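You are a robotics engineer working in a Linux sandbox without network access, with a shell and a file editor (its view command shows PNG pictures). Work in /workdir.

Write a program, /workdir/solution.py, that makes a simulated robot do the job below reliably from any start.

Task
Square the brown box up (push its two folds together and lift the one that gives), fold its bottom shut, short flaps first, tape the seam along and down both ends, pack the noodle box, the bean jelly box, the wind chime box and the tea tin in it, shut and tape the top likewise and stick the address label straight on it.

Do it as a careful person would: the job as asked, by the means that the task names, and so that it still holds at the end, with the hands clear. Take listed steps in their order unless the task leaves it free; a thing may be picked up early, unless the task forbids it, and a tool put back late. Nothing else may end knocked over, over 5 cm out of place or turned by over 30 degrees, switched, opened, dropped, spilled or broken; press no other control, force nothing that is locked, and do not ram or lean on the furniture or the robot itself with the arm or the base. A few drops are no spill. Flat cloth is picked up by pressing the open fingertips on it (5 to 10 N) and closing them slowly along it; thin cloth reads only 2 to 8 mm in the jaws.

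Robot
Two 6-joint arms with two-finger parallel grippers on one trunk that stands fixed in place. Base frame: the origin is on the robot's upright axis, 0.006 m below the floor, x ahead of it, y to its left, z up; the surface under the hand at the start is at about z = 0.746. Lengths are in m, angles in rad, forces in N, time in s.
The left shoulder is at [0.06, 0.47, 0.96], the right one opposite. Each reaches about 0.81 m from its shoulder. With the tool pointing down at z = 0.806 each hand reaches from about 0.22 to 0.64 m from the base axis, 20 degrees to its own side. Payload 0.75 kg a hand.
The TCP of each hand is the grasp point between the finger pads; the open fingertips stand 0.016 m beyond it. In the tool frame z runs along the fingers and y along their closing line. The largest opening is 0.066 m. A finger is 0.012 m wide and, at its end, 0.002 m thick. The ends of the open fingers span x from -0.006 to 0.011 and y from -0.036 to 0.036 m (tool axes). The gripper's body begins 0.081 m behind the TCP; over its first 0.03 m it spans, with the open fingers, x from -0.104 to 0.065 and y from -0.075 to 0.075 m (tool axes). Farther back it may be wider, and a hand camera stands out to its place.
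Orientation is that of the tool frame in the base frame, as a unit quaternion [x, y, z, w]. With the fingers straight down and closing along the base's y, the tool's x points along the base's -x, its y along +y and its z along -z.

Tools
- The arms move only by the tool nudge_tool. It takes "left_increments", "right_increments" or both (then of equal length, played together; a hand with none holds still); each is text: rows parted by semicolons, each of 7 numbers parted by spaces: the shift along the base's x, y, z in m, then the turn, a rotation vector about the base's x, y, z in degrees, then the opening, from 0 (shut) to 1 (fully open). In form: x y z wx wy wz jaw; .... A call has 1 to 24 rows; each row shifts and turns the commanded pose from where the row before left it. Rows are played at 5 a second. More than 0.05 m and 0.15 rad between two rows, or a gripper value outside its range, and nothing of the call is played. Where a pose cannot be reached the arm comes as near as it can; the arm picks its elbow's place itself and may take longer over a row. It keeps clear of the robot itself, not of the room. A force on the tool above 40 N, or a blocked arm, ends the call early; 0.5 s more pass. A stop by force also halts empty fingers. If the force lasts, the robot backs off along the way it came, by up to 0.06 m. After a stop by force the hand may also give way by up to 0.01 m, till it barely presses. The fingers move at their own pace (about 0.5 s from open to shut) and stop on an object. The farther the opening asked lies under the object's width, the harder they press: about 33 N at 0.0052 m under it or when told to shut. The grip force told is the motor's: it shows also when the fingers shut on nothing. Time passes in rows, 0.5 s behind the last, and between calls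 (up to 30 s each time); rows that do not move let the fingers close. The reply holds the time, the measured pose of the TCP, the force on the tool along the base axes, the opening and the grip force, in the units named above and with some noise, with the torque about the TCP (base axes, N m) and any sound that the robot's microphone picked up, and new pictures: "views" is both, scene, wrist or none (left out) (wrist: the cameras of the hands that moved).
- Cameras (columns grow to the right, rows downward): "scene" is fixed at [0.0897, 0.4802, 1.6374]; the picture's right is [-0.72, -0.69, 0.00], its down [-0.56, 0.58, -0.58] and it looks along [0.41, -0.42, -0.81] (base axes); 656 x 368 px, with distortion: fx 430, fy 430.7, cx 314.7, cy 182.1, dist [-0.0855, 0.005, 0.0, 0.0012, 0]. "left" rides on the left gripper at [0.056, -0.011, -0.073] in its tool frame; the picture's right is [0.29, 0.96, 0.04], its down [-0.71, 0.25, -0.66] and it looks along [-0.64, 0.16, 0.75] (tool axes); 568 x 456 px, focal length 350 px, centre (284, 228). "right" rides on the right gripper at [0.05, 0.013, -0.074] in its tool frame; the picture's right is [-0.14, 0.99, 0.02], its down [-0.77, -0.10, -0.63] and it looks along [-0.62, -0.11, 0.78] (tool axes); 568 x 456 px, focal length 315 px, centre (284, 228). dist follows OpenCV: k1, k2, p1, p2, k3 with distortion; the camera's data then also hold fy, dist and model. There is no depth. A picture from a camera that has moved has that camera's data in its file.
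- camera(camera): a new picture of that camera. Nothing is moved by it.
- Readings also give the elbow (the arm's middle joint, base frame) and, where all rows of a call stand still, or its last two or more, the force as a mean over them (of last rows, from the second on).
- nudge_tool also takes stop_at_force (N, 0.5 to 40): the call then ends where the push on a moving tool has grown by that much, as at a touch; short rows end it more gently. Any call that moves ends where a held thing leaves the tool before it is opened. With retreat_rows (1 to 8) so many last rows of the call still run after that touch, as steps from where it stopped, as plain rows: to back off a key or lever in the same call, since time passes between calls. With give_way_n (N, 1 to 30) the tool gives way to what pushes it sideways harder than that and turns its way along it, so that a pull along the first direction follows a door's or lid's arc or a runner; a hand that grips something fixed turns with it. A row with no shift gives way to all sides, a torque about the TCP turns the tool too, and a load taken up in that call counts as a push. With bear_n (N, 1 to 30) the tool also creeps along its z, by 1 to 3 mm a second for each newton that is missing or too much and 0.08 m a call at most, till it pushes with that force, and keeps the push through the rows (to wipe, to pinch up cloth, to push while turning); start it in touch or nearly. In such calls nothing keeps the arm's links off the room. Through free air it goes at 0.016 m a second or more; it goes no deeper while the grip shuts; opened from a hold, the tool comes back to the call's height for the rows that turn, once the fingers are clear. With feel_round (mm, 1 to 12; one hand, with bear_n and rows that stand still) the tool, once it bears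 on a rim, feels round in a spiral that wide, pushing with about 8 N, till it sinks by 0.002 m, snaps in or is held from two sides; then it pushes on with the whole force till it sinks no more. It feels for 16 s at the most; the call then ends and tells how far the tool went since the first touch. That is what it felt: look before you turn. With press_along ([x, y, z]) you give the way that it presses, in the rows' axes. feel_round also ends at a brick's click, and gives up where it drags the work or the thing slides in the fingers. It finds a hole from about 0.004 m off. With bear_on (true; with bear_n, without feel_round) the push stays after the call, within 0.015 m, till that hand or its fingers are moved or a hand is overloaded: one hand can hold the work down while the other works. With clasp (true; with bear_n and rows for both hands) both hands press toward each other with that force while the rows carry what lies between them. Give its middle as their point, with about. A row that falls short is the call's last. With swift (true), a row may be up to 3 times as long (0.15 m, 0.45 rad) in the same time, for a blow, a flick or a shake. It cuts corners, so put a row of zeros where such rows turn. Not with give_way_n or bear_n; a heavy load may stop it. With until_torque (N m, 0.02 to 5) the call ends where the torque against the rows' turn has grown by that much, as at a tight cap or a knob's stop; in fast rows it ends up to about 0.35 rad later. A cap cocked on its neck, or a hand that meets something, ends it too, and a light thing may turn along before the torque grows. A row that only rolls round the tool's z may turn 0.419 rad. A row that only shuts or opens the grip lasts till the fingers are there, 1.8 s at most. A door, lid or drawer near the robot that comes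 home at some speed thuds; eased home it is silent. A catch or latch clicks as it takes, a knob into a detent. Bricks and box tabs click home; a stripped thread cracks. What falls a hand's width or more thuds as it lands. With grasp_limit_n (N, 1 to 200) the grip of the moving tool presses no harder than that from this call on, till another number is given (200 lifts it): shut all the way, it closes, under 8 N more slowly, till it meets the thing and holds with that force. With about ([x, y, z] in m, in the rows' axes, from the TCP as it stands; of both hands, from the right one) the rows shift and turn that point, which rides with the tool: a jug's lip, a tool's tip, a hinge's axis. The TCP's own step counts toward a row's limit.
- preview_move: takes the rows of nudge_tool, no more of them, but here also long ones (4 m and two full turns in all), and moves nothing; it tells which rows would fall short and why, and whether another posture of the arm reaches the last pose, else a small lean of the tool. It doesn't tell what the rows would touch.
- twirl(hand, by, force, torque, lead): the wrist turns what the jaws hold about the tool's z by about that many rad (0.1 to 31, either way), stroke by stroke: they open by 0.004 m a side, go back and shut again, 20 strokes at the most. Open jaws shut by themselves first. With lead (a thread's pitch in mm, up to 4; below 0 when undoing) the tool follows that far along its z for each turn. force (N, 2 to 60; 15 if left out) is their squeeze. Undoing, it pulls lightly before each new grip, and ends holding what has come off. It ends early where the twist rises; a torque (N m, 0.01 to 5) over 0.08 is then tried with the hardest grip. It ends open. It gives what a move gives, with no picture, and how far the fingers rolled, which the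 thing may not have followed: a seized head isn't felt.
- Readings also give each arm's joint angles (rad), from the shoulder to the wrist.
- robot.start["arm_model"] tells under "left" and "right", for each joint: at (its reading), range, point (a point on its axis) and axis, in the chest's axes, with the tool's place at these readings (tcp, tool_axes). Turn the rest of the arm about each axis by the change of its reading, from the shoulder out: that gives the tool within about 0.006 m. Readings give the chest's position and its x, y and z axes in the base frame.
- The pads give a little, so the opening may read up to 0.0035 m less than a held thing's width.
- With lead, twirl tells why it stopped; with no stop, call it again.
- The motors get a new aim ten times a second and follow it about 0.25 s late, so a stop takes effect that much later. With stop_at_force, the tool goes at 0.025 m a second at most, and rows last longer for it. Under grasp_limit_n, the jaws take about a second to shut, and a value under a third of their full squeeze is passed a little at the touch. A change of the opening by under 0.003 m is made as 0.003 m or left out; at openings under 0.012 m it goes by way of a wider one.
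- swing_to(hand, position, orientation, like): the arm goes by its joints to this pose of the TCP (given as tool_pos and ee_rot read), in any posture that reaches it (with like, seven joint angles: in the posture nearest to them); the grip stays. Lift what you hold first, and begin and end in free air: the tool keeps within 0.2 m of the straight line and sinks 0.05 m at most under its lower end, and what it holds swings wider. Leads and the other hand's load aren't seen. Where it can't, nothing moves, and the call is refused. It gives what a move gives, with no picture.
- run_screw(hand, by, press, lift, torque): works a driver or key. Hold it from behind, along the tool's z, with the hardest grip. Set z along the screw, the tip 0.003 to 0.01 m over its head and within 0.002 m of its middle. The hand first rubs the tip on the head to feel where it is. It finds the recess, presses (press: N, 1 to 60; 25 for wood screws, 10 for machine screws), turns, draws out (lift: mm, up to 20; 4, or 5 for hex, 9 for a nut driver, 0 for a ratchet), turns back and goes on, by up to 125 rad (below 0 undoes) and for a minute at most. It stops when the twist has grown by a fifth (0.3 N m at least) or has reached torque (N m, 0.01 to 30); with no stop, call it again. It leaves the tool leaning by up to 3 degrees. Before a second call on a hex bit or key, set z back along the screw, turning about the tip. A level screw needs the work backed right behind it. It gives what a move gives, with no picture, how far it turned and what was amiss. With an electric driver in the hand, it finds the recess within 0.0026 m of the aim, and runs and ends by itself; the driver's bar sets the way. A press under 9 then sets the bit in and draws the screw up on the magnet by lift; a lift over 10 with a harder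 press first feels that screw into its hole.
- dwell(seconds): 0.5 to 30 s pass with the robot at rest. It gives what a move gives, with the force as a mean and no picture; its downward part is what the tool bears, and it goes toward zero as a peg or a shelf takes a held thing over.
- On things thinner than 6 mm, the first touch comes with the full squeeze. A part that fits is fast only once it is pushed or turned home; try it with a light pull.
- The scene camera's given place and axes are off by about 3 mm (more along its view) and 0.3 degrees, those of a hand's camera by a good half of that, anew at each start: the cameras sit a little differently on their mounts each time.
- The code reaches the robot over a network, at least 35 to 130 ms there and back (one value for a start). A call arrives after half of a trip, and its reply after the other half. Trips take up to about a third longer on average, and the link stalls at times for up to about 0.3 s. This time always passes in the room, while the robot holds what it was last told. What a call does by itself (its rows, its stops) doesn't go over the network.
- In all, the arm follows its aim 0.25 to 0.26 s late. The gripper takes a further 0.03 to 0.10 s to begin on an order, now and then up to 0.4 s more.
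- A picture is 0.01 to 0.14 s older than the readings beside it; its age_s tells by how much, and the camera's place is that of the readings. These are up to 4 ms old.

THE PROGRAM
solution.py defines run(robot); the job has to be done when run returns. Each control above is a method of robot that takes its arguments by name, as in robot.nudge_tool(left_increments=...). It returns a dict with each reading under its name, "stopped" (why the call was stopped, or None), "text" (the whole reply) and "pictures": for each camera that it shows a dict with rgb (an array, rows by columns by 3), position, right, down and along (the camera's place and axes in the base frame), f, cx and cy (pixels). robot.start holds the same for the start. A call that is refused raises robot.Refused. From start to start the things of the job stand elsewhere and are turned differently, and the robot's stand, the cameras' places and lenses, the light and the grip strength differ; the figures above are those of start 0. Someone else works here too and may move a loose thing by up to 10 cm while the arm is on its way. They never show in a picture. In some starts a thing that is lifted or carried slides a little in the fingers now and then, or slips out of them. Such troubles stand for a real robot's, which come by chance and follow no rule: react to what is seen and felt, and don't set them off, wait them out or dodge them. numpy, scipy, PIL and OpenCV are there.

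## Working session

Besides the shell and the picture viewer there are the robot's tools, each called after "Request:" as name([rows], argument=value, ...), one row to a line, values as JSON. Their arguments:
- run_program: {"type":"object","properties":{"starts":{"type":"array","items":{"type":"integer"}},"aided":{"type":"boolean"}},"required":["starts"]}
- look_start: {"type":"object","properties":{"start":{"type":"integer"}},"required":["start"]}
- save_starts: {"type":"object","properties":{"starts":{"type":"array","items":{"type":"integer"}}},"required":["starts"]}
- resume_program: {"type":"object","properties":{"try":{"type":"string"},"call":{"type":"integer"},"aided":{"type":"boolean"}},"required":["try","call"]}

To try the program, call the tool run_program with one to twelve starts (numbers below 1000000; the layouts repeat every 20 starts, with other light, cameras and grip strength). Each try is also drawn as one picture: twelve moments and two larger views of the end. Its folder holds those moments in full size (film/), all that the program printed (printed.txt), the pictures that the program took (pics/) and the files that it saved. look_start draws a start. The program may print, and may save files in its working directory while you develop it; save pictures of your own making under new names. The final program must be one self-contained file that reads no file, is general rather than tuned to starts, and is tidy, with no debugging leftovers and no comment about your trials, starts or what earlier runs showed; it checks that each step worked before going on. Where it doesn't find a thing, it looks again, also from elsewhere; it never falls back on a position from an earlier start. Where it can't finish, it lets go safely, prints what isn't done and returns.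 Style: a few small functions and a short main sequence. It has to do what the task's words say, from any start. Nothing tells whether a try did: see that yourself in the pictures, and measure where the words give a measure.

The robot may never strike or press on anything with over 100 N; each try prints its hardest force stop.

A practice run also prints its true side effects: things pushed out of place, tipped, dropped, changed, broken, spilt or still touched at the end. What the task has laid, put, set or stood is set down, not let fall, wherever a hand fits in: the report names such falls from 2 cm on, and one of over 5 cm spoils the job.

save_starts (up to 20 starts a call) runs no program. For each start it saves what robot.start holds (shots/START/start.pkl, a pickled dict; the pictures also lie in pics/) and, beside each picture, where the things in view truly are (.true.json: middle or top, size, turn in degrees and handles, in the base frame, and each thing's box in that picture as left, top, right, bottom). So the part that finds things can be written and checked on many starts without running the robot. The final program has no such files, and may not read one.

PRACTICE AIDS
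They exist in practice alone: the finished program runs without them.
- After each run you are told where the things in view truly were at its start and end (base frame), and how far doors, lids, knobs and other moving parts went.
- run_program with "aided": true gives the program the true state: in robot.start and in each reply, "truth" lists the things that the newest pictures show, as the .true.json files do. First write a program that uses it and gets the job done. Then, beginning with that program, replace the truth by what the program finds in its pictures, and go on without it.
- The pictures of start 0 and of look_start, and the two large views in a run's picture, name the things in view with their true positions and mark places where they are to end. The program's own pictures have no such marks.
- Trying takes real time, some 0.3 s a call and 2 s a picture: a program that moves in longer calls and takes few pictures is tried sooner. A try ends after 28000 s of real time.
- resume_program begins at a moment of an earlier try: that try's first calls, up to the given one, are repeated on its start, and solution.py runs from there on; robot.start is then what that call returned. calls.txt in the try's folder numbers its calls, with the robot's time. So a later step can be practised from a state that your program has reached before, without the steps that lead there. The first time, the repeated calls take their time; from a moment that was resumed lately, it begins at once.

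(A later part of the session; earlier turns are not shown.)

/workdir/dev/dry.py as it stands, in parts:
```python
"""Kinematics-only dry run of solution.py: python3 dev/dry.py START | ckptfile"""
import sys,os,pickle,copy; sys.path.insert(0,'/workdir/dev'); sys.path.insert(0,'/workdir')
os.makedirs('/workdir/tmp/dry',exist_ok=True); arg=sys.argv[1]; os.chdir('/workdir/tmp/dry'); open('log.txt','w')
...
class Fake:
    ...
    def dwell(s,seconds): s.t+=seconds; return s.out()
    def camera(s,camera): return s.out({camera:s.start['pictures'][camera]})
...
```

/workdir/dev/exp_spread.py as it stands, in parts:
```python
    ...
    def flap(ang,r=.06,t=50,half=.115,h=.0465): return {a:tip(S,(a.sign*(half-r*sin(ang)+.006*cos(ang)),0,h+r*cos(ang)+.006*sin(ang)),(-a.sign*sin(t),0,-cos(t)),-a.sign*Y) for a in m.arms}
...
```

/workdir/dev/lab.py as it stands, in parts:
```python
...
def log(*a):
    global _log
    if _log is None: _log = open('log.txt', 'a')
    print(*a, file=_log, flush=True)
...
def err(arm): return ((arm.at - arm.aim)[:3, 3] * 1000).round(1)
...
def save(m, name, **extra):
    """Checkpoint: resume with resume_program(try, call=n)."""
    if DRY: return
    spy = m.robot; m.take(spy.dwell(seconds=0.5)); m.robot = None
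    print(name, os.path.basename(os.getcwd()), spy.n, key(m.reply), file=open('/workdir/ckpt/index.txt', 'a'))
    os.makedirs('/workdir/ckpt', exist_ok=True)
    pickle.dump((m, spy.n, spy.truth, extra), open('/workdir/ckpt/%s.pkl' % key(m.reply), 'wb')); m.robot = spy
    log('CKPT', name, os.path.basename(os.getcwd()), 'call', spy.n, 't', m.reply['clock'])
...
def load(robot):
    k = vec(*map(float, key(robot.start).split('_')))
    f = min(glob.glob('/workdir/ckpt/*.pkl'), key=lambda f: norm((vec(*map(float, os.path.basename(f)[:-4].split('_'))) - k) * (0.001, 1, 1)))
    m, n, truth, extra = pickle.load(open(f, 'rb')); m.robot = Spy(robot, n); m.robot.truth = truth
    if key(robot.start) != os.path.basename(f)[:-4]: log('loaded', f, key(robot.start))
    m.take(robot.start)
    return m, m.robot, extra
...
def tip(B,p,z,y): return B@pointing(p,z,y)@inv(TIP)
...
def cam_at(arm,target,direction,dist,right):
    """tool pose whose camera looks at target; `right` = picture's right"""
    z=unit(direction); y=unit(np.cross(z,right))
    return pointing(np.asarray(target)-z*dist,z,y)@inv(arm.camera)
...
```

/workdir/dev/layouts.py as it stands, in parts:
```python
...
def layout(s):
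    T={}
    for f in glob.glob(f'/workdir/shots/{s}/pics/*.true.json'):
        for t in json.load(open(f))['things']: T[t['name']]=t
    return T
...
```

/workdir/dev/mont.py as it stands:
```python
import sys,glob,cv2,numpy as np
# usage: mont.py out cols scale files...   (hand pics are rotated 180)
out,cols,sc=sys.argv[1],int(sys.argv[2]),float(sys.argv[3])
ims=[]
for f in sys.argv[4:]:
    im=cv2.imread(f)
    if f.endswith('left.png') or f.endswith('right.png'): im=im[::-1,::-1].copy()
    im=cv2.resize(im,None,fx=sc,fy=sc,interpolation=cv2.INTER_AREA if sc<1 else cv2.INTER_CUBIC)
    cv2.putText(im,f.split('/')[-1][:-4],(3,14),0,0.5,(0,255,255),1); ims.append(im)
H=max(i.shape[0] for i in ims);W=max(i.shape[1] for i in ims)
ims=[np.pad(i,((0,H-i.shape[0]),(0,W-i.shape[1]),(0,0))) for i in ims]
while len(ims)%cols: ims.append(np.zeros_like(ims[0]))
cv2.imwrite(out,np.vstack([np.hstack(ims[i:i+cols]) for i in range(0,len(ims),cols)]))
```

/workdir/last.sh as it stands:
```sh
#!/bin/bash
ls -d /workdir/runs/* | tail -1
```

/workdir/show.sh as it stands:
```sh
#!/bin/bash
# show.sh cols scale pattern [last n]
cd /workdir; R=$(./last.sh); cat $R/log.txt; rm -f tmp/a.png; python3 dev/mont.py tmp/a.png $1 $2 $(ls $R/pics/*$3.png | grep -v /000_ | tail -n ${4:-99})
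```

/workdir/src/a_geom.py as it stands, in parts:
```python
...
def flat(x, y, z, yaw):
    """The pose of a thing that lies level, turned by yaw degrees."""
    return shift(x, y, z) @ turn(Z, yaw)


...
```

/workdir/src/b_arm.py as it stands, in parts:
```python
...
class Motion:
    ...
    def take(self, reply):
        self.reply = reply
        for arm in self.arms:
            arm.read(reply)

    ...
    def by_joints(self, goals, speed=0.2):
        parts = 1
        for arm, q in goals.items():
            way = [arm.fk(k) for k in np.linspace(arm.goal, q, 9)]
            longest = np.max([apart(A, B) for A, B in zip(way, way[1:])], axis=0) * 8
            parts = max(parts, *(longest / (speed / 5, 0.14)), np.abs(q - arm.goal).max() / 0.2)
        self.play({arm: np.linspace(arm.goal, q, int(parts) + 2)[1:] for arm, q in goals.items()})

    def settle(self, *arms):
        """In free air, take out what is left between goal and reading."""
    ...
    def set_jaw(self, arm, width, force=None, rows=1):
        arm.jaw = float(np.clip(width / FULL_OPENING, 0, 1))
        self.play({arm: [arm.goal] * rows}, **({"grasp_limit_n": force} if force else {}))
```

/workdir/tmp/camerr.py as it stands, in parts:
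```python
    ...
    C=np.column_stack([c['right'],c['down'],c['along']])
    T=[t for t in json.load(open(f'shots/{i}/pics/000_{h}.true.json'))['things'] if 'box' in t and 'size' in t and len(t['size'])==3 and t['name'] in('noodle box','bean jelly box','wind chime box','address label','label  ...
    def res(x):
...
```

View /workdir/start0/pics/000_scene.png

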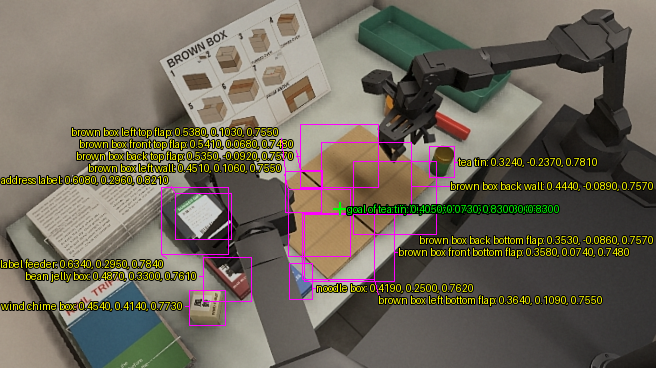

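```bash
cd /workdir && cp solution.py dev/exp_label.py && cat runs/048_start7/log.txt | cut -c1-330 && cat > solution.py <<'EOF'
import sys; sys.path.insert(0,'/workdir/dev')
from lab import *
@guard
def run(robot):
    m,spy,e=load(robot); L,R=m.arms
    Lb=flat(.36,.036,.9175,-90)
    def hold(y,z,p=30): return tip(Lb,(0,y,z),(0,cos(p),-sin(p)),Z)
    def rep(s,cams=('left','right')):
        for c in cams: spy.camera(camera=c)
        t=spy.truth.get('address label',{})
        log(s,spy.n,{k:v for k,v in t.items() if k not in('name','box','size')},L.width,err(L),m.reply['left_torque'])
    m.by_joints({R:R.ik(cam_at(R,(.34,.036,.93),(0,1,-.3),.30,X),R.goal)})
    m.by_joints({L:L.ik(hold(-.043,.11),L.goal)}); m.settle(L); rep('above')
    save(m,'label2',**e)
    for y,z in ((-.025,.07),(-.027,.055),(-.034,.04),(-.04,.02),(-.043,.006)):
        m.go(L,hold(y,z),speed=.03); rep('down %.3f'%z,('right',))
    m.set_jaw(L,.013); rep('open',('right',))
    m.go(L,hold(-.075,.012),speed=.03); rep('back')
    m.go(L,hold(-.09,.05),speed=.03); rep('up')
    save(m,'label3',**e)
EOF
python3 dev/dry.py label1
```

```text
loaded /workdir/ckpt/267.9_1.4888_1.1938.pkl 267.9_1.4892_1.1934
  # 180 nudge_tool ['heard: snap']
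before 192 {'centre': [0.567, 0.223, 0.807], 'size': [0.076, 0.114, 0.0], 'yaw': -92.0, 'tilt': 0, 'foot_top_z': [0.806, 0.808]} 0.0329 [ 0.8  0.8 -0.2] [0.05, -0.42, 0.04]
CKPT label0 048_start7 call 193 t 300.2
pinch 197 {'centre': [0.569, 0.223, 0.814], 'size': [0.076, 0.114, 0.0], 'yaw': -92.0, 'tilt': 0, 'foot_top_z': [0.807, 0.821]} 0.0 [ 5.3 -0.8  9.5] [0.01, -0.08, -0.14]
lift 200 {'centre': [0.562, 0.224, 0.818], 'size': [0.076, 0.114, 0.0], 'yaw': -92.0, 'tilt': 9, 'foot_top_z': [0.807, 0.829]} 0.0 [ 3.4  0.2 -0.2] [0.08, -0.41, 0.07]
pull 203 {'centre': [0.537, 0.225, 0.83], 'size': [0.076, 0.114, 0.0], 'yaw': -92.0, 'tilt': 25, 'foot_top_z': [0.807, 0.853]} 0.0 [ 2.3 -0.5 -1.5] [-0.09, 0.38, -0.28]
pull 206 {'centre': [0.5, 0.226, 0.882], 'size': [0.076, 0.114, 0.0], 'yaw': -92.0, 'tilt': 39, 'foot_top_z': [0.849, 0.914]} 0.0 [ 2.8  0.8 -0.5] [0.1, -0.32, 0.16]
pull 209 {'centre': [0.479, 0.224, 0.959], 'size': [0.076, 0.114, 0.0], 'yaw': -92.0, 'tilt': 39, 'foot_top_z': [0.926, 0.992]} 0.0 [ 1.  -0.8 -2.5] [-0.09, 0.16, -0.41]
CKPT label1 048_start7 call 210 t 314.4
dry ok t=18
```

Request:
resume_program(try="048_start7", call=210, aided=true)

```text
start 7: the program ran to its end; ended at 331 s after 17 calls; force stops 0; side effects: gift label is still touched; gift box front bottom is still touched; picture: runs/049_start7/film.png
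truly, at the start (base frame, m): brown box middle [0.408, 0.0, 0.734], turned -92.0 degrees; noodle box middle [0.359, 0.19, 0.747], turned -71.0 degrees; brown box inside top [0.363, 0.002, 0.815], turned -92.0 degrees; bean jelly box middle [0.491, 0.348, 0.746], turned 104.0 degrees; wind chime box middle [0.297, 0.438, 0.758], turned -158.0 degrees; tea tin middle [0.269, -0.338, 0.766], turned -99.0 degrees; address label middle [0.567, 0.223, 0.807], turned -92.0 degrees; brown box back wall middle [0.401, -0.16, 0.743], turned to 178.0 degrees (shut 90.0, open 0.0); brown box back top flap middle [0.493, -0.164, 0.743], turned to 0.0 degrees (shut 90.0, open 0.0); brown box back bottom flap middle [0.31, -0.156, 0.743], turned to 0.0 degrees (shut 90.0, open 0.0); brown box left wall middle [0.409, 0.035, 0.74], turned to 2.0 degrees (shut 90.0, open 0.0); brown box front top flap middle [0.499, -0.004, 0.734], turned to 0.0 degrees (shut 90.0, open 0.0); brown box front bottom flap middle [0.317, 0.003, 0.734], turned to 0.0 degrees (shut 90.0, open 0.0); brown box left top flap middle [0.497, 0.031, 0.74], turned to 0.0 degrees (shut 90.0, open 0.0); brown box left bottom flap middle [0.322, 0.038, 0.74], turned to 0.0 degrees (shut 90.0, open 0.0); red tape gun middle [0.432, -0.417, 0.761], turned -4.0 degrees
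truly, at the end (base frame, m): brown box middle [0.321, 0.066, 0.864], turned 173.0 degrees; noodle box middle [0.36, 0.189, 0.747], turned -71.0 degrees; brown box inside top [0.311, -0.015, 0.909], turned 173.0 degrees; bean jelly box middle [0.491, 0.348, 0.746], turned 104.0 degrees; wind chime box middle [0.297, 0.438, 0.758], turned -158.0 degrees; tea tin middle [0.269, -0.338, 0.766], turned -99.0 degrees; address label middle [0.353, 0.028, 0.929], turned -91.0 degrees; brown box front bottom flap middle [0.316, 0.025, 0.915], turned to 90.3 degrees (shut 90.0, open 0.0); brown box back bottom flap middle [0.299, -0.055, 0.915], turned to 89.8 degrees (shut 90.0, open 0.0); brown box right bottom flap middle [0.232, -0.007, 0.909], turned to 91.3 degrees (shut 90.0, open 0.0); brown box left bottom flap middle [0.383, -0.023, 0.911], turned to 91.5 degrees (shut 90.0, open 0.0); brown box right wall middle [0.192, -0.001, 0.863], turned to 87.6 degrees (shut 90.0, open 0.0); brown box back wall middle [0.295, -0.096, 0.864], turned to 92.4 degrees (shut 90.0, open 0.0); brown box left wall middle [0.424, -0.029, 0.865], turned to 87.6 degrees (shut 90.0, open 0.0); brown box right top flap middle [0.193, -0.001, 0.776], turned to 0.0 degrees (shut 90.0, open 0.0); brown box back top flap middle [0.296, -0.094, 0.773], turned to 2.4 degrees (shut 90.0, open 0.0)
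truly, parts that move: brown box back wall turns from 90 (shut) to 0 (open) degrees: 178 at the start, 92.4 to 178 on the way, 92.4 at the end; brown box back top flap turns from 90 (shut) to 0 (open) degrees: 0 at the start, -0.6 to 2.4 on the way, 2.4 at the end; brown box back bottom flap turns from 90 (shut) to 0 (open) degrees: 0 at the start, 0 to 89.9 on the way, 89.8 at the end; brown box left wall turns from 90 (shut) to 0 (open) degrees: 2 at the start, 2 to 87.6 on the way, 87.6 at the end; brown box front top flap turns from 90 (shut) to 0 (open) degrees: 0 at the start, 0 to 1.5 on the way, 1.3 at the end; brown box front bottom flap turns from 90 (shut) to 0 (open) degrees: 0 at the start, 0 to 90.3 on the way, 90.3 at the end; brown box left top flap turns from 90 (shut) to 0 (open) degrees: 0 at the start, 0 to 0 on the way, -0 at the end; brown box left bottom flap turns from 90 (shut) to 0 (open) degrees: 0 at the start, 0 to 91.8 on the way, 91.5 at the end
```

```bash
cd /workdir && ./show.sh 3 0.7 right
```

```text
loaded /workdir/ckpt/314.4_1.6386_1.3999.pkl 314.4_1.6389_1.3994
above 215 {'centre': [0.343, 0.034, 0.997], 'yaw': -90.0, 'tilt': 43, 'foot_top_z': [0.961, 1.034]} 0.0 [-0.6 -1.2 -0.6] [-0.28, 0.14, -0.31]
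CKPT label2 049_start7 call 216 t 320.9
down 0.070 218 {'centre': [0.36, 0.032, 0.959], 'yaw': -90.0, 'tilt': 43, 'foot_top_z': [0.923, 0.996]} 0.0 [-1.9 -3.4  1.6] [0.17, 0.03, 0.38]
down 0.055 220 {'centre': [0.364, 0.032, 0.948], 'yaw': -90.0, 'tilt': 37, 'foot_top_z': [0.916, 0.981]} 0.0 [ 0.5 -3.5  1.3] [0.2, 0.02, 0.35]
down 0.040 222 {'centre': [0.361, 0.032, 0.94], 'yaw': -90.0, 'tilt': 26, 'foot_top_z': [0.916, 0.965]} 0.0 [ 0.  -4.3  1.7] [0.19, 0.0, 0.4]
down 0.020 224 {'centre': [0.358, 0.032, 0.931], 'yaw': -90.0, 'tilt': 15, 'foot_top_z': [0.916, 0.947]} 0.0 [-0.1 -4.3  3.2] [0.17, 0.22, 0.34]
down 0.006 226 {'centre': [0.356, 0.029, 0.933], 'yaw': -90.0, 'tilt': 14, 'foot_top_z': [0.918, 0.948]} 0.0 [ 0.4 -7.7 17.1] [0.16, 1.37, 0.25]
  # 227 nudge_tool ["left hand out of reach, approached as far as the arm can: row 1 (row 1: the arm can't take that pose from this posture; short by 0.0 m and 0.052 rad)"]
    ~~~~~~~~~^^^^^^^^
  File "/workdir/src/b_arm.py", line 187, in set_jaw
    self.play({arm: [arm.goal] * rows}, **({"grasp_limit_n": force} if force else {}))
    ~~~~~~~~~^^^^^^^^^^^^^^^^^^^^^^^^^^^^^^^^^^^^^^^^^^^^^^^^^^^^^^^^^^^^^^^^^^^^^^^^^
  File "/workdir/src/b_arm.py", line 143, in play
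    raise Trouble(f"a move was cut short: {self.reply['stopped']}")
lab.Trouble: a move was cut short: None
```

View /workdir/tmp/a.png

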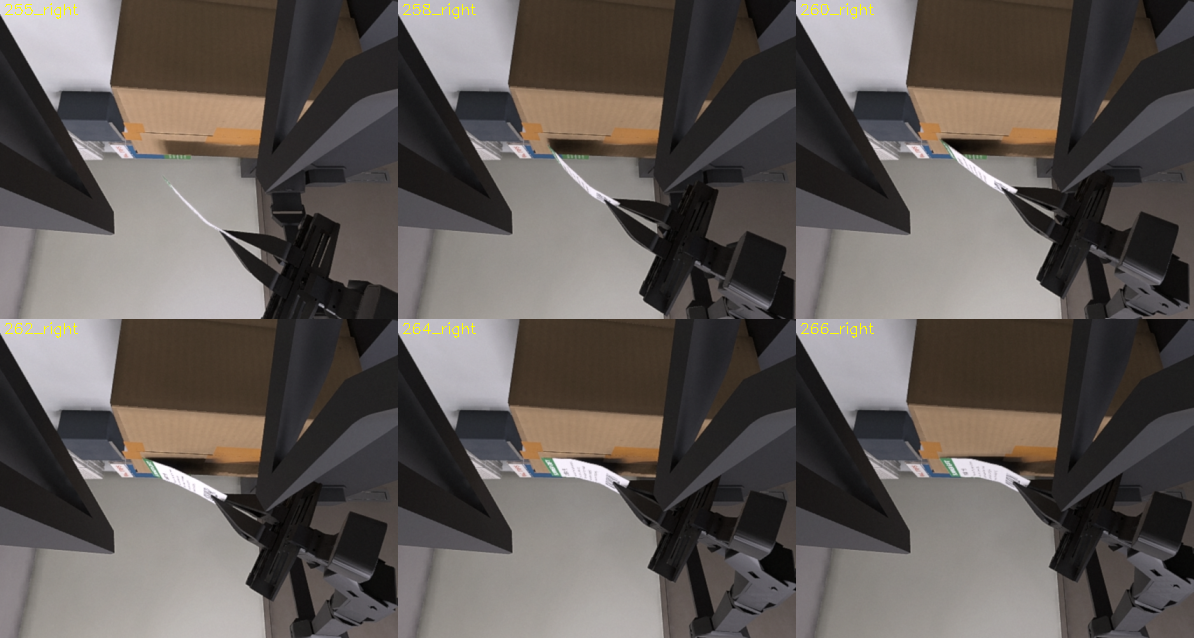

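```bash
cd /workdir && sed -i 's/^    if f.endswith(.left.png.) or f.endswith(.right.png.): im/    if not os.environ.get("UP") and (f.endswith("left.png") or f.endswith("right.png")): im/; s/^import sys,glob/import os,sys,glob/' dev/mont.py && cat > solution.py <<'EOF'
import sys; sys.path.insert(0,'/workdir/dev')
from lab import *
@guard
def run(robot):
    m,spy,e=load(robot); L,R=m.arms
    Lb=flat(.36,.036,.9175,-90)
    def hold(y,z,p=30): return tip(Lb,(0,y,z),(0,cos(p),-sin(p)),Z)
    def rep(s,cams=('right',)):
        for c in cams: spy.camera(camera=c)
        t=spy.truth.get('address label',{})
        log(s,spy.n,{k:v for k,v in t.items() if k not in('name','box','size')},L.width,err(L),m.reply['left_torque'])
    m.by_joints({R:R.ik(cam_at(R,(.34,.036,.93),(0,1,-.45),.25,X),R.goal)})
    m.go(L,*[hold(y,z) for y,z in ((-.025,.07),(-.027,.055),(-.034,.04),(-.039,.025))],speed=.03); rep('down')
    m.set_jaw(L,.013); rep('open')
    m.go(L,hold(-.05,.027),speed=.03); rep('back')
    m.go(L,hold(-.075,.03),speed=.03); rep('back')
    m.go(L,hold(-.10,.05),speed=.03); rep('up')
    m.take(spy.dwell(seconds=3)); rep('up')
    save(m,'label3',**e)
EOF
python3 dev/dry.py label2
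```

```text
dry ok t=13
```

Request:
resume_program(try="049_start7", call=216, aided=true)

```text
start 7: the program ran to its end; ended at 337 s after 14 calls; force stops 0; side effects: gift label is still touched; picture: runs/050_start7/film.png
truly, at the start (base frame, m): brown box middle [0.408, 0.0, 0.734], turned -92.0 degrees; noodle box middle [0.359, 0.19, 0.747], turned -71.0 degrees; brown box inside top [0.363, 0.002, 0.815], turned -92.0 degrees; bean jelly box middle [0.491, 0.348, 0.746], turned 104.0 degrees; wind chime box middle [0.297, 0.438, 0.758], turned -158.0 degrees; tea tin middle [0.269, -0.338, 0.766], turned -99.0 degrees; address label middle [0.567, 0.223, 0.807], turned -92.0 degrees; brown box back wall middle [0.401, -0.16, 0.743], turned to 178.0 degrees (shut 90.0, open 0.0); brown box back top flap middle [0.493, -0.164, 0.743], turned to 0.0 degrees (shut 90.0, open 0.0); brown box back bottom flap middle [0.31, -0.156, 0.743], turned to 0.0 degrees (shut 90.0, open 0.0); brown box left wall middle [0.409, 0.035, 0.74], turned to 2.0 degrees (shut 90.0, open 0.0); brown box front top flap middle [0.499, -0.004, 0.734], turned to 0.0 degrees (shut 90.0, open 0.0); brown box front bottom flap middle [0.317, 0.003, 0.734], turned to 0.0 degrees (shut 90.0, open 0.0); brown box left top flap middle [0.497, 0.031, 0.74], turned to 0.0 degrees (shut 90.0, open 0.0); brown box left bottom flap middle [0.322, 0.038, 0.74], turned to 0.0 degrees (shut 90.0, open 0.0); red tape gun middle [0.432, -0.417, 0.761], turned -4.0 degrees
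truly, at the end (base frame, m): brown box middle [0.323, 0.07, 0.863], turned 173.0 degrees; noodle box middle [0.36, 0.189, 0.747], turned -71.0 degrees; brown box inside top [0.313, -0.011, 0.908], turned 173.0 degrees; bean jelly box middle [0.491, 0.348, 0.746], turned 104.0 degrees; wind chime box middle [0.297, 0.438, 0.758], turned -158.0 degrees; tea tin middle [0.269, -0.338, 0.766], turned -99.0 degrees; address label middle [0.292, 0.034, 0.94], turned -90.0 degrees; brown box right bottom flap middle [0.234, -0.003, 0.909], turned to 91.3 degrees (shut 90.0, open 0.0); brown box front bottom flap middle [0.318, 0.03, 0.914], turned to 89.6 degrees (shut 90.0, open 0.0); brown box back bottom flap middle [0.301, -0.051, 0.914], turned to 89.8 degrees (shut 90.0, open 0.0); brown box right wall middle [0.194, 0.003, 0.863], turned to 87.6 degrees (shut 90.0, open 0.0); brown box left bottom flap middle [0.385, -0.019, 0.909], turned to 91.5 degrees (shut 90.0, open 0.0); brown box back wall middle [0.296, -0.092, 0.863], turned to 92.4 degrees (shut 90.0, open 0.0); brown box left wall middle [0.426, -0.025, 0.863], turned to 87.6 degrees (shut 90.0, open 0.0); brown box right top flap middle [0.194, 0.004, 0.776], turned to 0.0 degrees (shut 90.0, open 0.0); red tape gun middle [0.435, -0.417, 0.761], turned -4.0 degrees
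truly, parts that move: brown box back wall turns from 90 (shut) to 0 (open) degrees: 178 at the start, 92.4 to 178 on the way, 92.4 at the end; brown box back top flap turns from 90 (shut) to 0 (open) degrees: 0 at the start, 0 to 0 on the way, 0 at the end; brown box back bottom flap turns from 90 (shut) to 0 (open) degrees: 0 at the start, 0 to 89.9 on the way, 89.8 at the end; brown box left wall turns from 90 (shut) to 0 (open) degrees: 2 at the start, 2 to 87.6 on the way, 87.6 at the end; brown box front top flap turns from 90 (shut) to 0 (open) degrees: 0 at the start, 0 to 0 on the way, 0 at the end; brown box front bottom flap turns from 90 (shut) to 0 (open) degrees: 0 at the start, 0 to 89.6 on the way, 89.6 at the end; brown box left top flap turns from 90 (shut) to 0 (open) degrees: 0 at the start, 0 to 0 on the way, -0 at the end; brown box left bottom flap turns from 90 (shut) to 0 (open) degrees: 0 at the start, 0 to 91.8 on the way, 91.5 at the end
```

```bash
cd /workdir && UP=1 ./show.sh 3 0.7 right
```

```text
loaded /workdir/ckpt/320.9_1.3593_1.1779.pkl 320.9_1.3597_1.1773
down 219 {'centre': [0.359, 0.033, 0.933], 'yaw': -90.0, 'tilt': 18, 'foot_top_z': [0.916, 0.951]} 0.0 [ 0.  -4.5  2.7] [0.2, -0.05, 0.37]
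open 221 {'centre': [0.357, 0.033, 0.93], 'yaw': -90.0, 'tilt': 14, 'foot_top_z': [0.916, 0.943]} 0.0129 [ 0.8 -3.7  0.7] [0.21, -0.17, 0.25]
back 223 {'centre': [0.346, 0.034, 0.929], 'yaw': -89.0, 'tilt': 14, 'foot_top_z': [0.916, 0.943]} 0.0129 [ 0.2 -3.7 -2.2] [-0.2, 0.03, -0.41]
back 225 {'centre': [0.319, 0.032, 0.93], 'yaw': -90.0, 'tilt': 15, 'foot_top_z': [0.916, 0.945]} 0.0129 [-1.  -5.4 -1.9] [-0.16, 0.06, -0.42]
up 227 {'centre': [0.292, 0.034, 0.94], 'yaw': -90.0, 'tilt': 26, 'foot_top_z': [0.916, 0.965]} 0.0129 [ 0.1 -2.8 -3.5] [-0.23, 0.1, -0.38]
up 229 {'centre': [0.292, 0.034, 0.94], 'yaw': -90.0, 'tilt': 26, 'foot_top_z': [0.916, 0.965]} 0.0129 [ 0.1 -2.8 -3.5] [-0.2, 0.09, -0.34]
CKPT label3 050_start7 call 230 t 337.2
```

View /workdir/tmp/a.png

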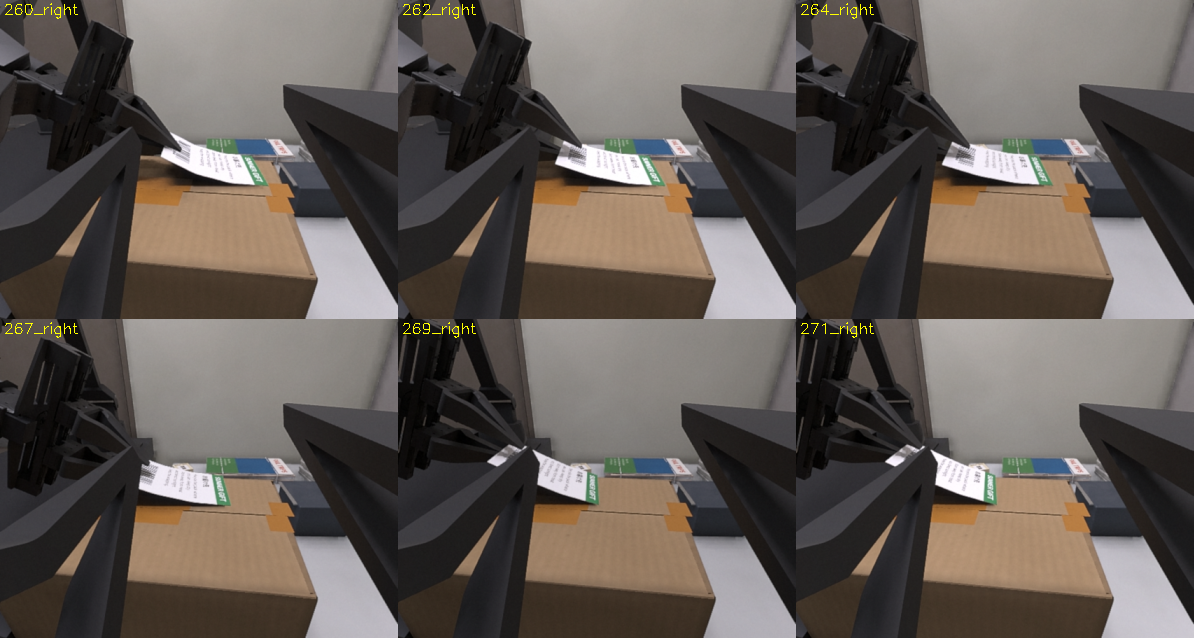

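```bash
cd /workdir && cat > solution.py <<'EOF'
import sys; sys.path.insert(0,'/workdir/dev')
from lab import *
@guard
def run(robot):
    m,spy,e=load(robot); L,R=m.arms
    Lb=flat(.36,.036,.9175,-90)
    def hold(y,z,p=30): return tip(Lb,(0,y,z),(0,cos(p),-sin(p)),Z)
    def press(y,z,x=0): return tip(Lb,(x,y,z),(0,0,-1),-X)
    def rep(s,cams=('left',)):
        for c in cams: spy.camera(camera=c)
        t=spy.truth.get('address label',{})
        log(s,spy.n,{k:v for k,v in t.items() if k not in('name','box','size')},L.width,err(L),err(R),R.force)
    R.jaw=.6
    m.by_joints({R:R.ik(press(.07,.08,.1),R.goal)})
    m.go(L,*[hold(y,z) for y,z in ((-.025,.07),(-.027,.055),(-.034,.04),(-.039,.025))],speed=.03); rep('down')
    m.go(R,press(.04,.04)); m.settle(R); m.go(R,press(.04,-.008),speed=.03); rep('pressed',('scene',))
    m.set_jaw(L,.013); rep('open')
    m.go(L,hold(-.05,.027),speed=.03); rep('back')
    m.go(L,hold(-.075,.03),speed=.03); rep('back')
    m.go(L,hold(-.12,.08),speed=.03); rep('up')
    m.go(R,press(.04,.04)); rep('off')
    save(m,'label3',**e)
    for y in (0,-.04):
        m.go(R,press(y,.03),press(y,-.008),speed=.05); m.go(R,press(y,.03)); rep('press %.2f'%y,('right',))
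EOF
python3 dev/dry.py label2
```

```text
  File "/workdir/solution.py", line 14, in run
    m.by_joints({R:R.ik(press(.07,.08,.1),R.goal)})
                   ~~~~^^^^^^^^^^^^^^^^^^^^^^^^^^
  File "/workdir/src/b_arm.py", line 78, in ik
    raise Trouble(f"the {self.name} hand cannot reach {T[:3, 3].round(3)}")
lab.Trouble: the right hand cannot reach [ 0.433 -0.064  1.013]

 t=0
```

Request:
resume_program(try="049_start7", call=216, aided=true)

```text
start 7: the program ran to its end; ended at 321 s after 0 calls; force stops 0; side effects: gift label is still touched; picture: runs/051_start7/film.png
truly, at the start (base frame, m): brown box middle [0.408, 0.0, 0.734], turned -92.0 degrees; noodle box middle [0.359, 0.19, 0.747], turned -71.0 degrees; brown box inside top [0.363, 0.002, 0.815], turned -92.0 degrees; bean jelly box middle [0.491, 0.348, 0.746], turned 104.0 degrees; wind chime box middle [0.297, 0.438, 0.758], turned -158.0 degrees; tea tin middle [0.269, -0.338, 0.766], turned -99.0 degrees; address label middle [0.567, 0.223, 0.807], turned -92.0 degrees; brown box back wall middle [0.401, -0.16, 0.743], turned to 178.0 degrees (shut 90.0, open 0.0); brown box back top flap middle [0.493, -0.164, 0.743], turned to 0.0 degrees (shut 90.0, open 0.0); brown box back bottom flap middle [0.31, -0.156, 0.743], turned to 0.0 degrees (shut 90.0, open 0.0); brown box left wall middle [0.409, 0.035, 0.74], turned to 2.0 degrees (shut 90.0, open 0.0); brown box front top flap middle [0.499, -0.004, 0.734], turned to 0.0 degrees (shut 90.0, open 0.0); brown box front bottom flap middle [0.317, 0.003, 0.734], turned to 0.0 degrees (shut 90.0, open 0.0); brown box left top flap middle [0.497, 0.031, 0.74], turned to 0.0 degrees (shut 90.0, open 0.0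); brown box left bottom flap middle [0.322, 0.038, 0.74], turned to 0.0 degrees (shut 90.0, open 0.0); red tape gun middle [0.432, -0.417, 0.761], turned -4.0 degrees
truly, at the end (base frame, m): brown box middle [0.323, 0.07, 0.863], turned 173.0 degrees; noodle box middle [0.36, 0.189, 0.747], turned -71.0 degrees; brown box inside top [0.313, -0.011, 0.908], turned 173.0 degrees; bean jelly box middle [0.491, 0.348, 0.746], turned 104.0 degrees; wind chime box middle [0.297, 0.438, 0.758], turned -158.0 degrees; tea tin middle [0.269, -0.338, 0.766], turned -99.0 degrees; address label middle [0.343, 0.034, 0.997], turned -90.0 degrees; brown box front bottom flap middle [0.318, 0.03, 0.914], turned to 89.6 degrees (shut 90.0, open 0.0); brown box back bottom flap middle [0.301, -0.051, 0.914], turned to 89.9 degrees (shut 90.0, open 0.0); brown box right bottom flap middle [0.234, -0.003, 0.909], turned to 91.3 degrees (shut 90.0, open 0.0); brown box left bottom flap middle [0.385, -0.019, 0.909], turned to 91.5 degrees (shut 90.0, open 0.0); brown box back wall middle [0.296, -0.092, 0.863], turned to 92.4 degrees (shut 90.0, open 0.0); brown box right wall middle [0.194, 0.003, 0.863], turned to 87.6 degrees (shut 90.0, open 0.0); brown box left wall middle [0.426, -0.025, 0.863], turned to 87.6 degrees (shut 90.0, open 0.0); brown box back top flap middle [0.296, -0.092, 0.772], turned to -0.6 degrees (shut 90.0, open 0.0); brown box right top flap middle [0.194, 0.004, 0.776], turned to 0.0 degrees (shut 90.0, open 0.0)
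truly, parts that move: brown box back wall turns from 90 (shut) to 0 (open) degrees: 178 at the start, 92.4 to 178 on the way, 92.4 at the end; brown box back top flap turns from 90 (shut) to 0 (open) degrees: 0 at the start, -0.6 to 0 on the way, -0.6 at the end; brown box back bottom flap turns from 90 (shut) to 0 (open) degrees: 0 at the start, 0 to 89.9 on the way, 89.9 at the end; brown box left wall turns from 90 (shut) to 0 (open) degrees: 2 at the start, 2 to 87.6 on the way, 87.6 at the end; brown box front top flap turns from 90 (shut) to 0 (open) degrees: 0 at the start, 0 to 0 on the way, 0 at the end; brown box front bottom flap turns from 90 (shut) to 0 (open) degrees: 0 at the start, 0 to 89.6 on the way, 89.6 at the end; brown box left top flap turns from 90 (shut) to 0 (open) degrees: 0 at the start, 0 to 0 on the way, 0 at the end; brown box left bottom flap turns from 90 (shut) to 0 (open) degrees: 0 at the start, 0 to 91.5 on the way, 91.5 at the end
```

```bash
cd /workdir && UP=1 ./show.sh 3 0.7 ""
```

```text
loaded /workdir/ckpt/320.9_1.3593_1.1779.pkl 320.9_1.3597_1.1773
         ~^^^^^^^
  File "solution.py", line 14, in run
    m.by_joints({R:R.ik(press(.07,.08,.1),R.goal)})
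                   ~~~~^^^^^^^^^^^^^^^^^^^^^^^^^^
  File "/workdir/src/b_arm.py", line 78, in ik
    raise Trouble(f"the {self.name} hand cannot reach {T[:3, 3].round(3)}")
lab.Trouble: the right hand cannot reach [ 0.433 -0.064  1.013]
ls: cannot access '/workdir/runs/051_start7/pics/*.png': No such file or directory
Traceback (most recent call last):
  File "/workdir/dev/mont.py", line 10, in <module>
    H=max(i.shape[0] for i in ims);W=max(i.shape[1] for i in ims)
ValueError: max() iterable argument is empty
```

View /workdir/tmp/a.png

```text
The path /workdir/tmp/a.png does not exist. Please provide a valid path.
```

```bash
cd /workdir && sed -i 's/def press(y,z,x=0): return tip(Lb,(x,y,z),(0,0,-1),-X)/def press(y,z,x=0): return tip(Lb,(x,y,z),(-sin(35),0,-cos(35)),-Y)/; s/R.jaw=.6/R.jaw=0/' solution.py && python3 dev/dry.py label2
```

```text
dry ok t=30
```

Request:
resume_program(try="049_start7", call=216, aided=true)

```text
start 7: the program ran to its end; ended at 353 s after 25 calls; force stops 0; side effects: none; picture: runs/052_start7/film.png
truly, at the start (base frame, m): brown box middle [0.408, 0.0, 0.734], turned -92.0 degrees; noodle box middle [0.359, 0.19, 0.747], turned -71.0 degrees; brown box inside top [0.363, 0.002, 0.815], turned -92.0 degrees; bean jelly box middle [0.491, 0.348, 0.746], turned 104.0 degrees; wind chime box middle [0.297, 0.438, 0.758], turned -158.0 degrees; tea tin middle [0.269, -0.338, 0.766], turned -99.0 degrees; address label middle [0.567, 0.223, 0.807], turned -92.0 degrees; brown box back wall middle [0.401, -0.16, 0.743], turned to 178.0 degrees (shut 90.0, open 0.0); brown box back top flap middle [0.493, -0.164, 0.743], turned to 0.0 degrees (shut 90.0, open 0.0); brown box back bottom flap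 middle [0.31, -0.156, 0.743], turned to 0.0 degrees (shut 90.0, open 0.0); brown box left wall middle [0.409, 0.035, 0.74], turned to 2.0 degrees (shut 90.0, open 0.0); brown box front top flap middle [0.499, -0.004, 0.734], turned to 0.0 degrees (shut 90.0, open 0.0); brown box front bottom flap middle [0.317, 0.003, 0.734], turned to 0.0 degrees (shut 90.0, open 0.0); brown box left top flap middle [0.497, 0.031, 0.74], turned to 0.0 degrees (shut 90.0, open 0.0); brown box left bottom flap middle [0.322, 0.038, 0.74], turned to 0.0 degrees (shut 90.0, open 0.0); red tape gun middle [0.432, -0.417, 0.761], turned -4.0 degrees
truly, at the end (base frame, m): brown box middle [0.321, 0.071, 0.863], turned 173.0 degrees; noodle box middle [0.36, 0.189, 0.747], turned -71.0 degrees; brown box inside top [0.311, -0.01, 0.908], turned 173.0 degrees; bean jelly box middle [0.491, 0.348, 0.746], turned 104.0 degrees; wind chime box middle [0.297, 0.438, 0.758], turned -158.0 degrees; tea tin middle [0.269, -0.338, 0.766], turned -99.0 degrees; address label middle [0.354, 0.034, 0.916], turned -90.0 degrees; brown box front bottom flap middle [0.316, 0.031, 0.914], turned to 89.6 degrees (shut 90.0, open 0.0); brown box back bottom flap middle [0.3, -0.05, 0.914], turned to 89.8 degrees (shut 90.0, open 0.0); brown box right bottom flap middle [0.232, -0.002, 0.909], turned to 91.3 degrees (shut 90.0, open 0.0); brown box right wall middle [0.192, 0.005, 0.863], turned to 87.6 degrees (shut 90.0, open 0.0); brown box back wall middle [0.295, -0.09, 0.863], turned to 92.4 degrees (shut 90.0, open 0.0); brown box right top flap middle [0.192, 0.005, 0.776], turned to 0.0 degrees (shut 90.0, open 0.0); label feeder middle [0.593, 0.222, 0.769], turned -92.0 degrees
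truly, parts that move: brown box back wall turns from 90 (shut) to 0 (open) degrees: 178 at the start, 92.4 to 178 on the way, 92.4 at the end; brown box back top flap turns from 90 (shut) to 0 (open) degrees: 0 at the start, -0.6 to 0.9 on the way, 0.9 at the end; brown box back bottom flap turns from 90 (shut) to 0 (open) degrees: 0 at the start, 0 to 89.9 on the way, 89.8 at the end; brown box left wall turns from 90 (shut) to 0 (open) degrees: 2 at the start, 2 to 87.6 on the way, 87.6 at the end; brown box front top flap turns from 90 (shut) to 0 (open) degrees: 0 at the start, 0 to 0 on the way, 0 at the end; brown box front bottom flap turns from 90 (shut) to 0 (open) degrees: 0 at the start, 0 to 89.6 on the way, 89.6 at the end; brown box left top flap turns from 90 (shut) to 0 (open) degrees: 0 at the start, 0 to 0 on the way, 0 at the end; brown box left bottom flap turns from 90 (shut) to 0 (open) degrees: 0 at the start, 0 to 91.5 on the way, 91.5 at the end
```

```bash
cd /workdir && UP=1 ./show.sh 4 0.6 ""
```

```text
loaded /workdir/ckpt/320.9_1.3593_1.1779.pkl 320.9_1.3597_1.1773
down 219 {'centre': [0.359, 0.033, 0.933], 'yaw': -90.0, 'tilt': 18, 'foot_top_z': [0.916, 0.951]} 0.0 [ 0.1 -4.1  1.9] [ 2.3 -1.7 -4.2] [ 1.4 -0.8 -6.9]
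pressed 224 {'centre': [0.359, 0.034, 0.933], 'yaw': -90.0, 'tilt': 23, 'foot_top_z': [0.916, 0.95]} 0.0 [ 0.9 -3.1  1.3] [ 0.5  5.  10.1] [ 4.2  3.2 11.6]
open 226 {'centre': [0.357, 0.034, 0.93], 'yaw': -90.0, 'tilt': 16, 'foot_top_z': [0.916, 0.944]} 0.0129 [ 1.7 -3.   0.2] [ 0.4  5.5 10. ] [ 6.8  6.9 11.1]
back 228 {'centre': [0.356, 0.034, 0.927], 'yaw': -90.0, 'tilt': 11, 'foot_top_z': [0.916, 0.937]} 0.0129 [-0.8 -4.4 -2.4] [ 0.3  5.8 10.2] [ 5.3  6.2 10.6]
back 230 {'centre': [0.355, 0.034, 0.918], 'yaw': -90.0, 'tilt': 5, 'foot_top_z': [0.916, 0.92]} 0.0129 [-2.  -4.5 -1.7] [ 0.3  5.8 10.2] [5.9 5.8 9.8]
up 232 {'centre': [0.355, 0.034, 0.918], 'yaw': -90.0, 'tilt': 5, 'foot_top_z': [0.916, 0.92]} 0.0129 [-1.7 -3.4 -3.4] [ 0.3  5.8 10.2] [5.8 5.9 9.7]
off 234 {'centre': [0.354, 0.033, 0.916], 'yaw': -90.0, 'tilt': 0, 'foot_top_z': [0.916, 0.917]} 0.0129 [-1.7 -3.4 -3.4] [-2.2  2.7 -4.6] [-0.9 -0.8 -7.2]
CKPT label3 052_start7 call 235 t 345.9
press 0.00 238 {'centre': [0.354, 0.033, 0.916], 'yaw': -90.0, 'tilt': 0, 'foot_top_z': [0.916, 0.917]} 0.0129 [-1.7 -3.4 -3.4] [-0.5  0.4 -4.9] [ 0.9 -1.2 -8. ]
press -0.04 241 {'centre': [0.354, 0.034, 0.916], 'yaw': -90.0, 'tilt': 0, 'foot_top_z': [0.916, 0.917]} 0.0129 [-1.7 -3.4 -3.4] [-0.3  2.1 -3.5] [-0.7  0.  -7.2]
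```

View /workdir/tmp/a.png

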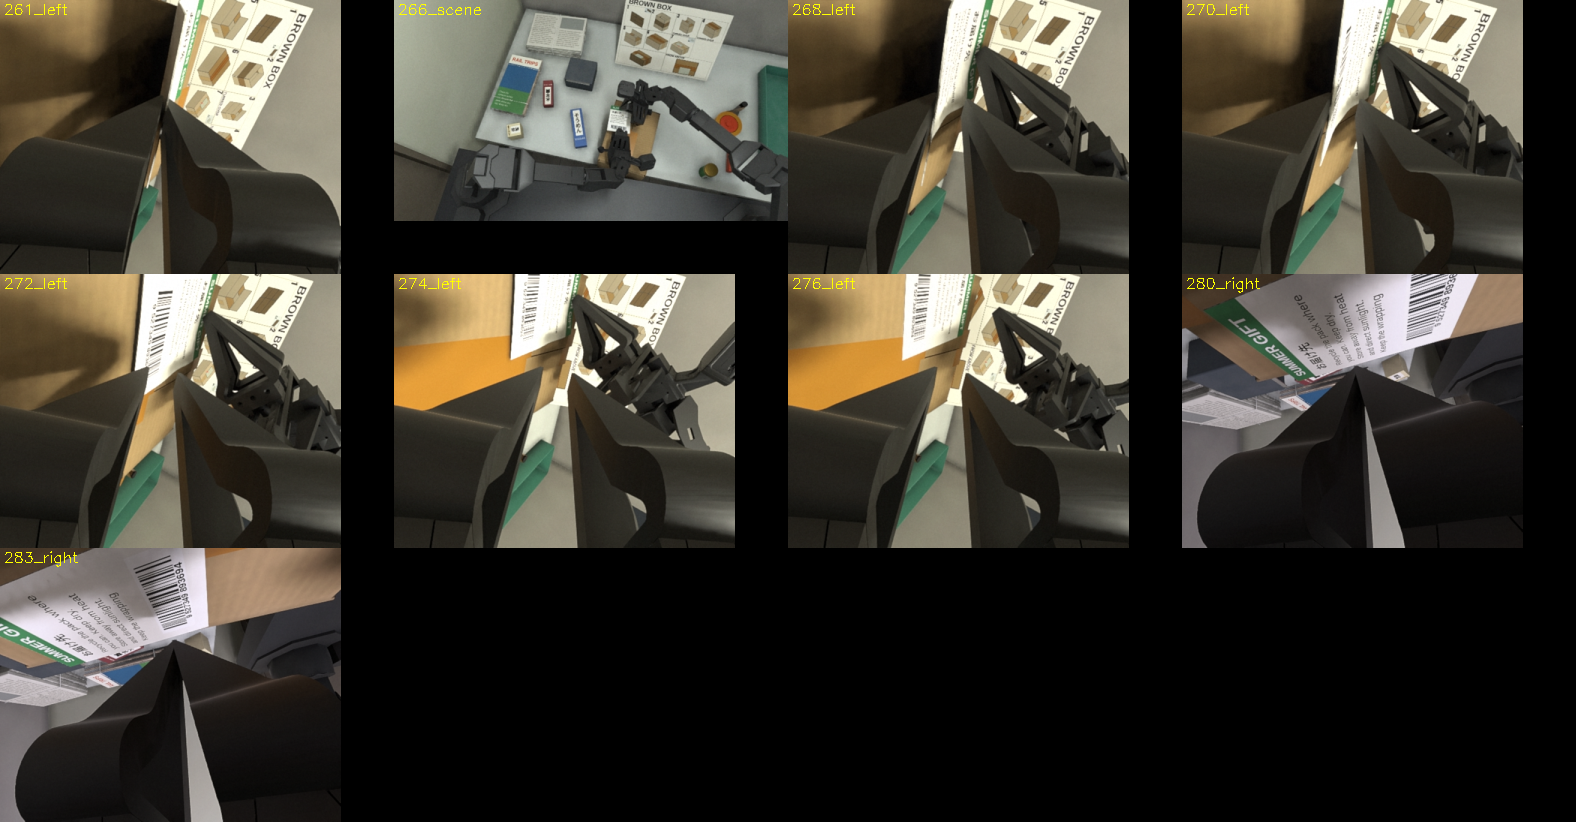

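```bash
cd /workdir && cp solution.py dev/exp_stick.py
python3 dev/mont.py tmp/a.png 4 0.6 $(for i in $(seq 0 19); do ls shots/$i/pics/*scene.png; done)
python3 - <<'EOF'
import sys; sys.path.insert(0,'/workdir/dev')
from layouts import *
import collections
S=collections.defaultdict(list)
for s in range(20):
    for n,t in layout(s).items():
        if 'size' in t and 'centre' in t: S[n].append(t['size']+t['centre']+[t.get('tilt',0)])
np.set_printoptions(precision=3,suppress=True,linewidth=200)
for n,v in S.items():
    if 'flap' in n: continue
    v=np.array(v); print(n,len(v),v.min(0),v.max(0))
EOF
```

```text
brown box 19 [ 0.23   0.101  0.004  0.363 -0.036  0.734  0.   ] [0.23  0.101 0.004 0.499 0.125 0.751 0.   ]
noodle box 20 [0.046 0.158 0.03  0.326 0.127 0.747 0.   ] [0.054 0.182 0.034 0.587 0.418 0.766 0.   ]
bean jelly box 20 [0.041 0.116 0.028 0.222 0.081 0.746 0.   ] [0.047 0.134 0.032 0.644 0.46  0.765 0.   ]
wind chime box 19 [ 0.05   0.052  0.05   0.297 -0.341  0.758  0.   ] [0.058 0.06  0.058 0.638 0.489 0.777 0.   ]
tea tin 20 [ 0.048  0.048  0.067  0.269 -0.351  0.766  0.   ] [0.052 0.052 0.072 0.586 0.396 0.785 0.   ]
address label 20 [0.076 0.114 0.    0.504 0.099 0.807 0.   ] [0.076 0.114 0.    0.709 0.391 0.825 0.   ]
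label feeder 9 [0.12  0.118 0.075 0.53  0.234 0.771 0.   ] [0.12  0.118 0.075 0.699 0.389 0.787 0.   ]
magazine bundle 2 [0.155 0.25  0.034 0.512 0.474 0.759 0.   ] [0.157 0.252 0.035 0.526 0.564 0.763 0.   ]
red tape gun 2 [ 0.307  0.125  0.058  0.432 -0.417  0.761  0.   ] [ 0.307  0.125  0.058  0.482 -0.352  0.769  0.   ]
```

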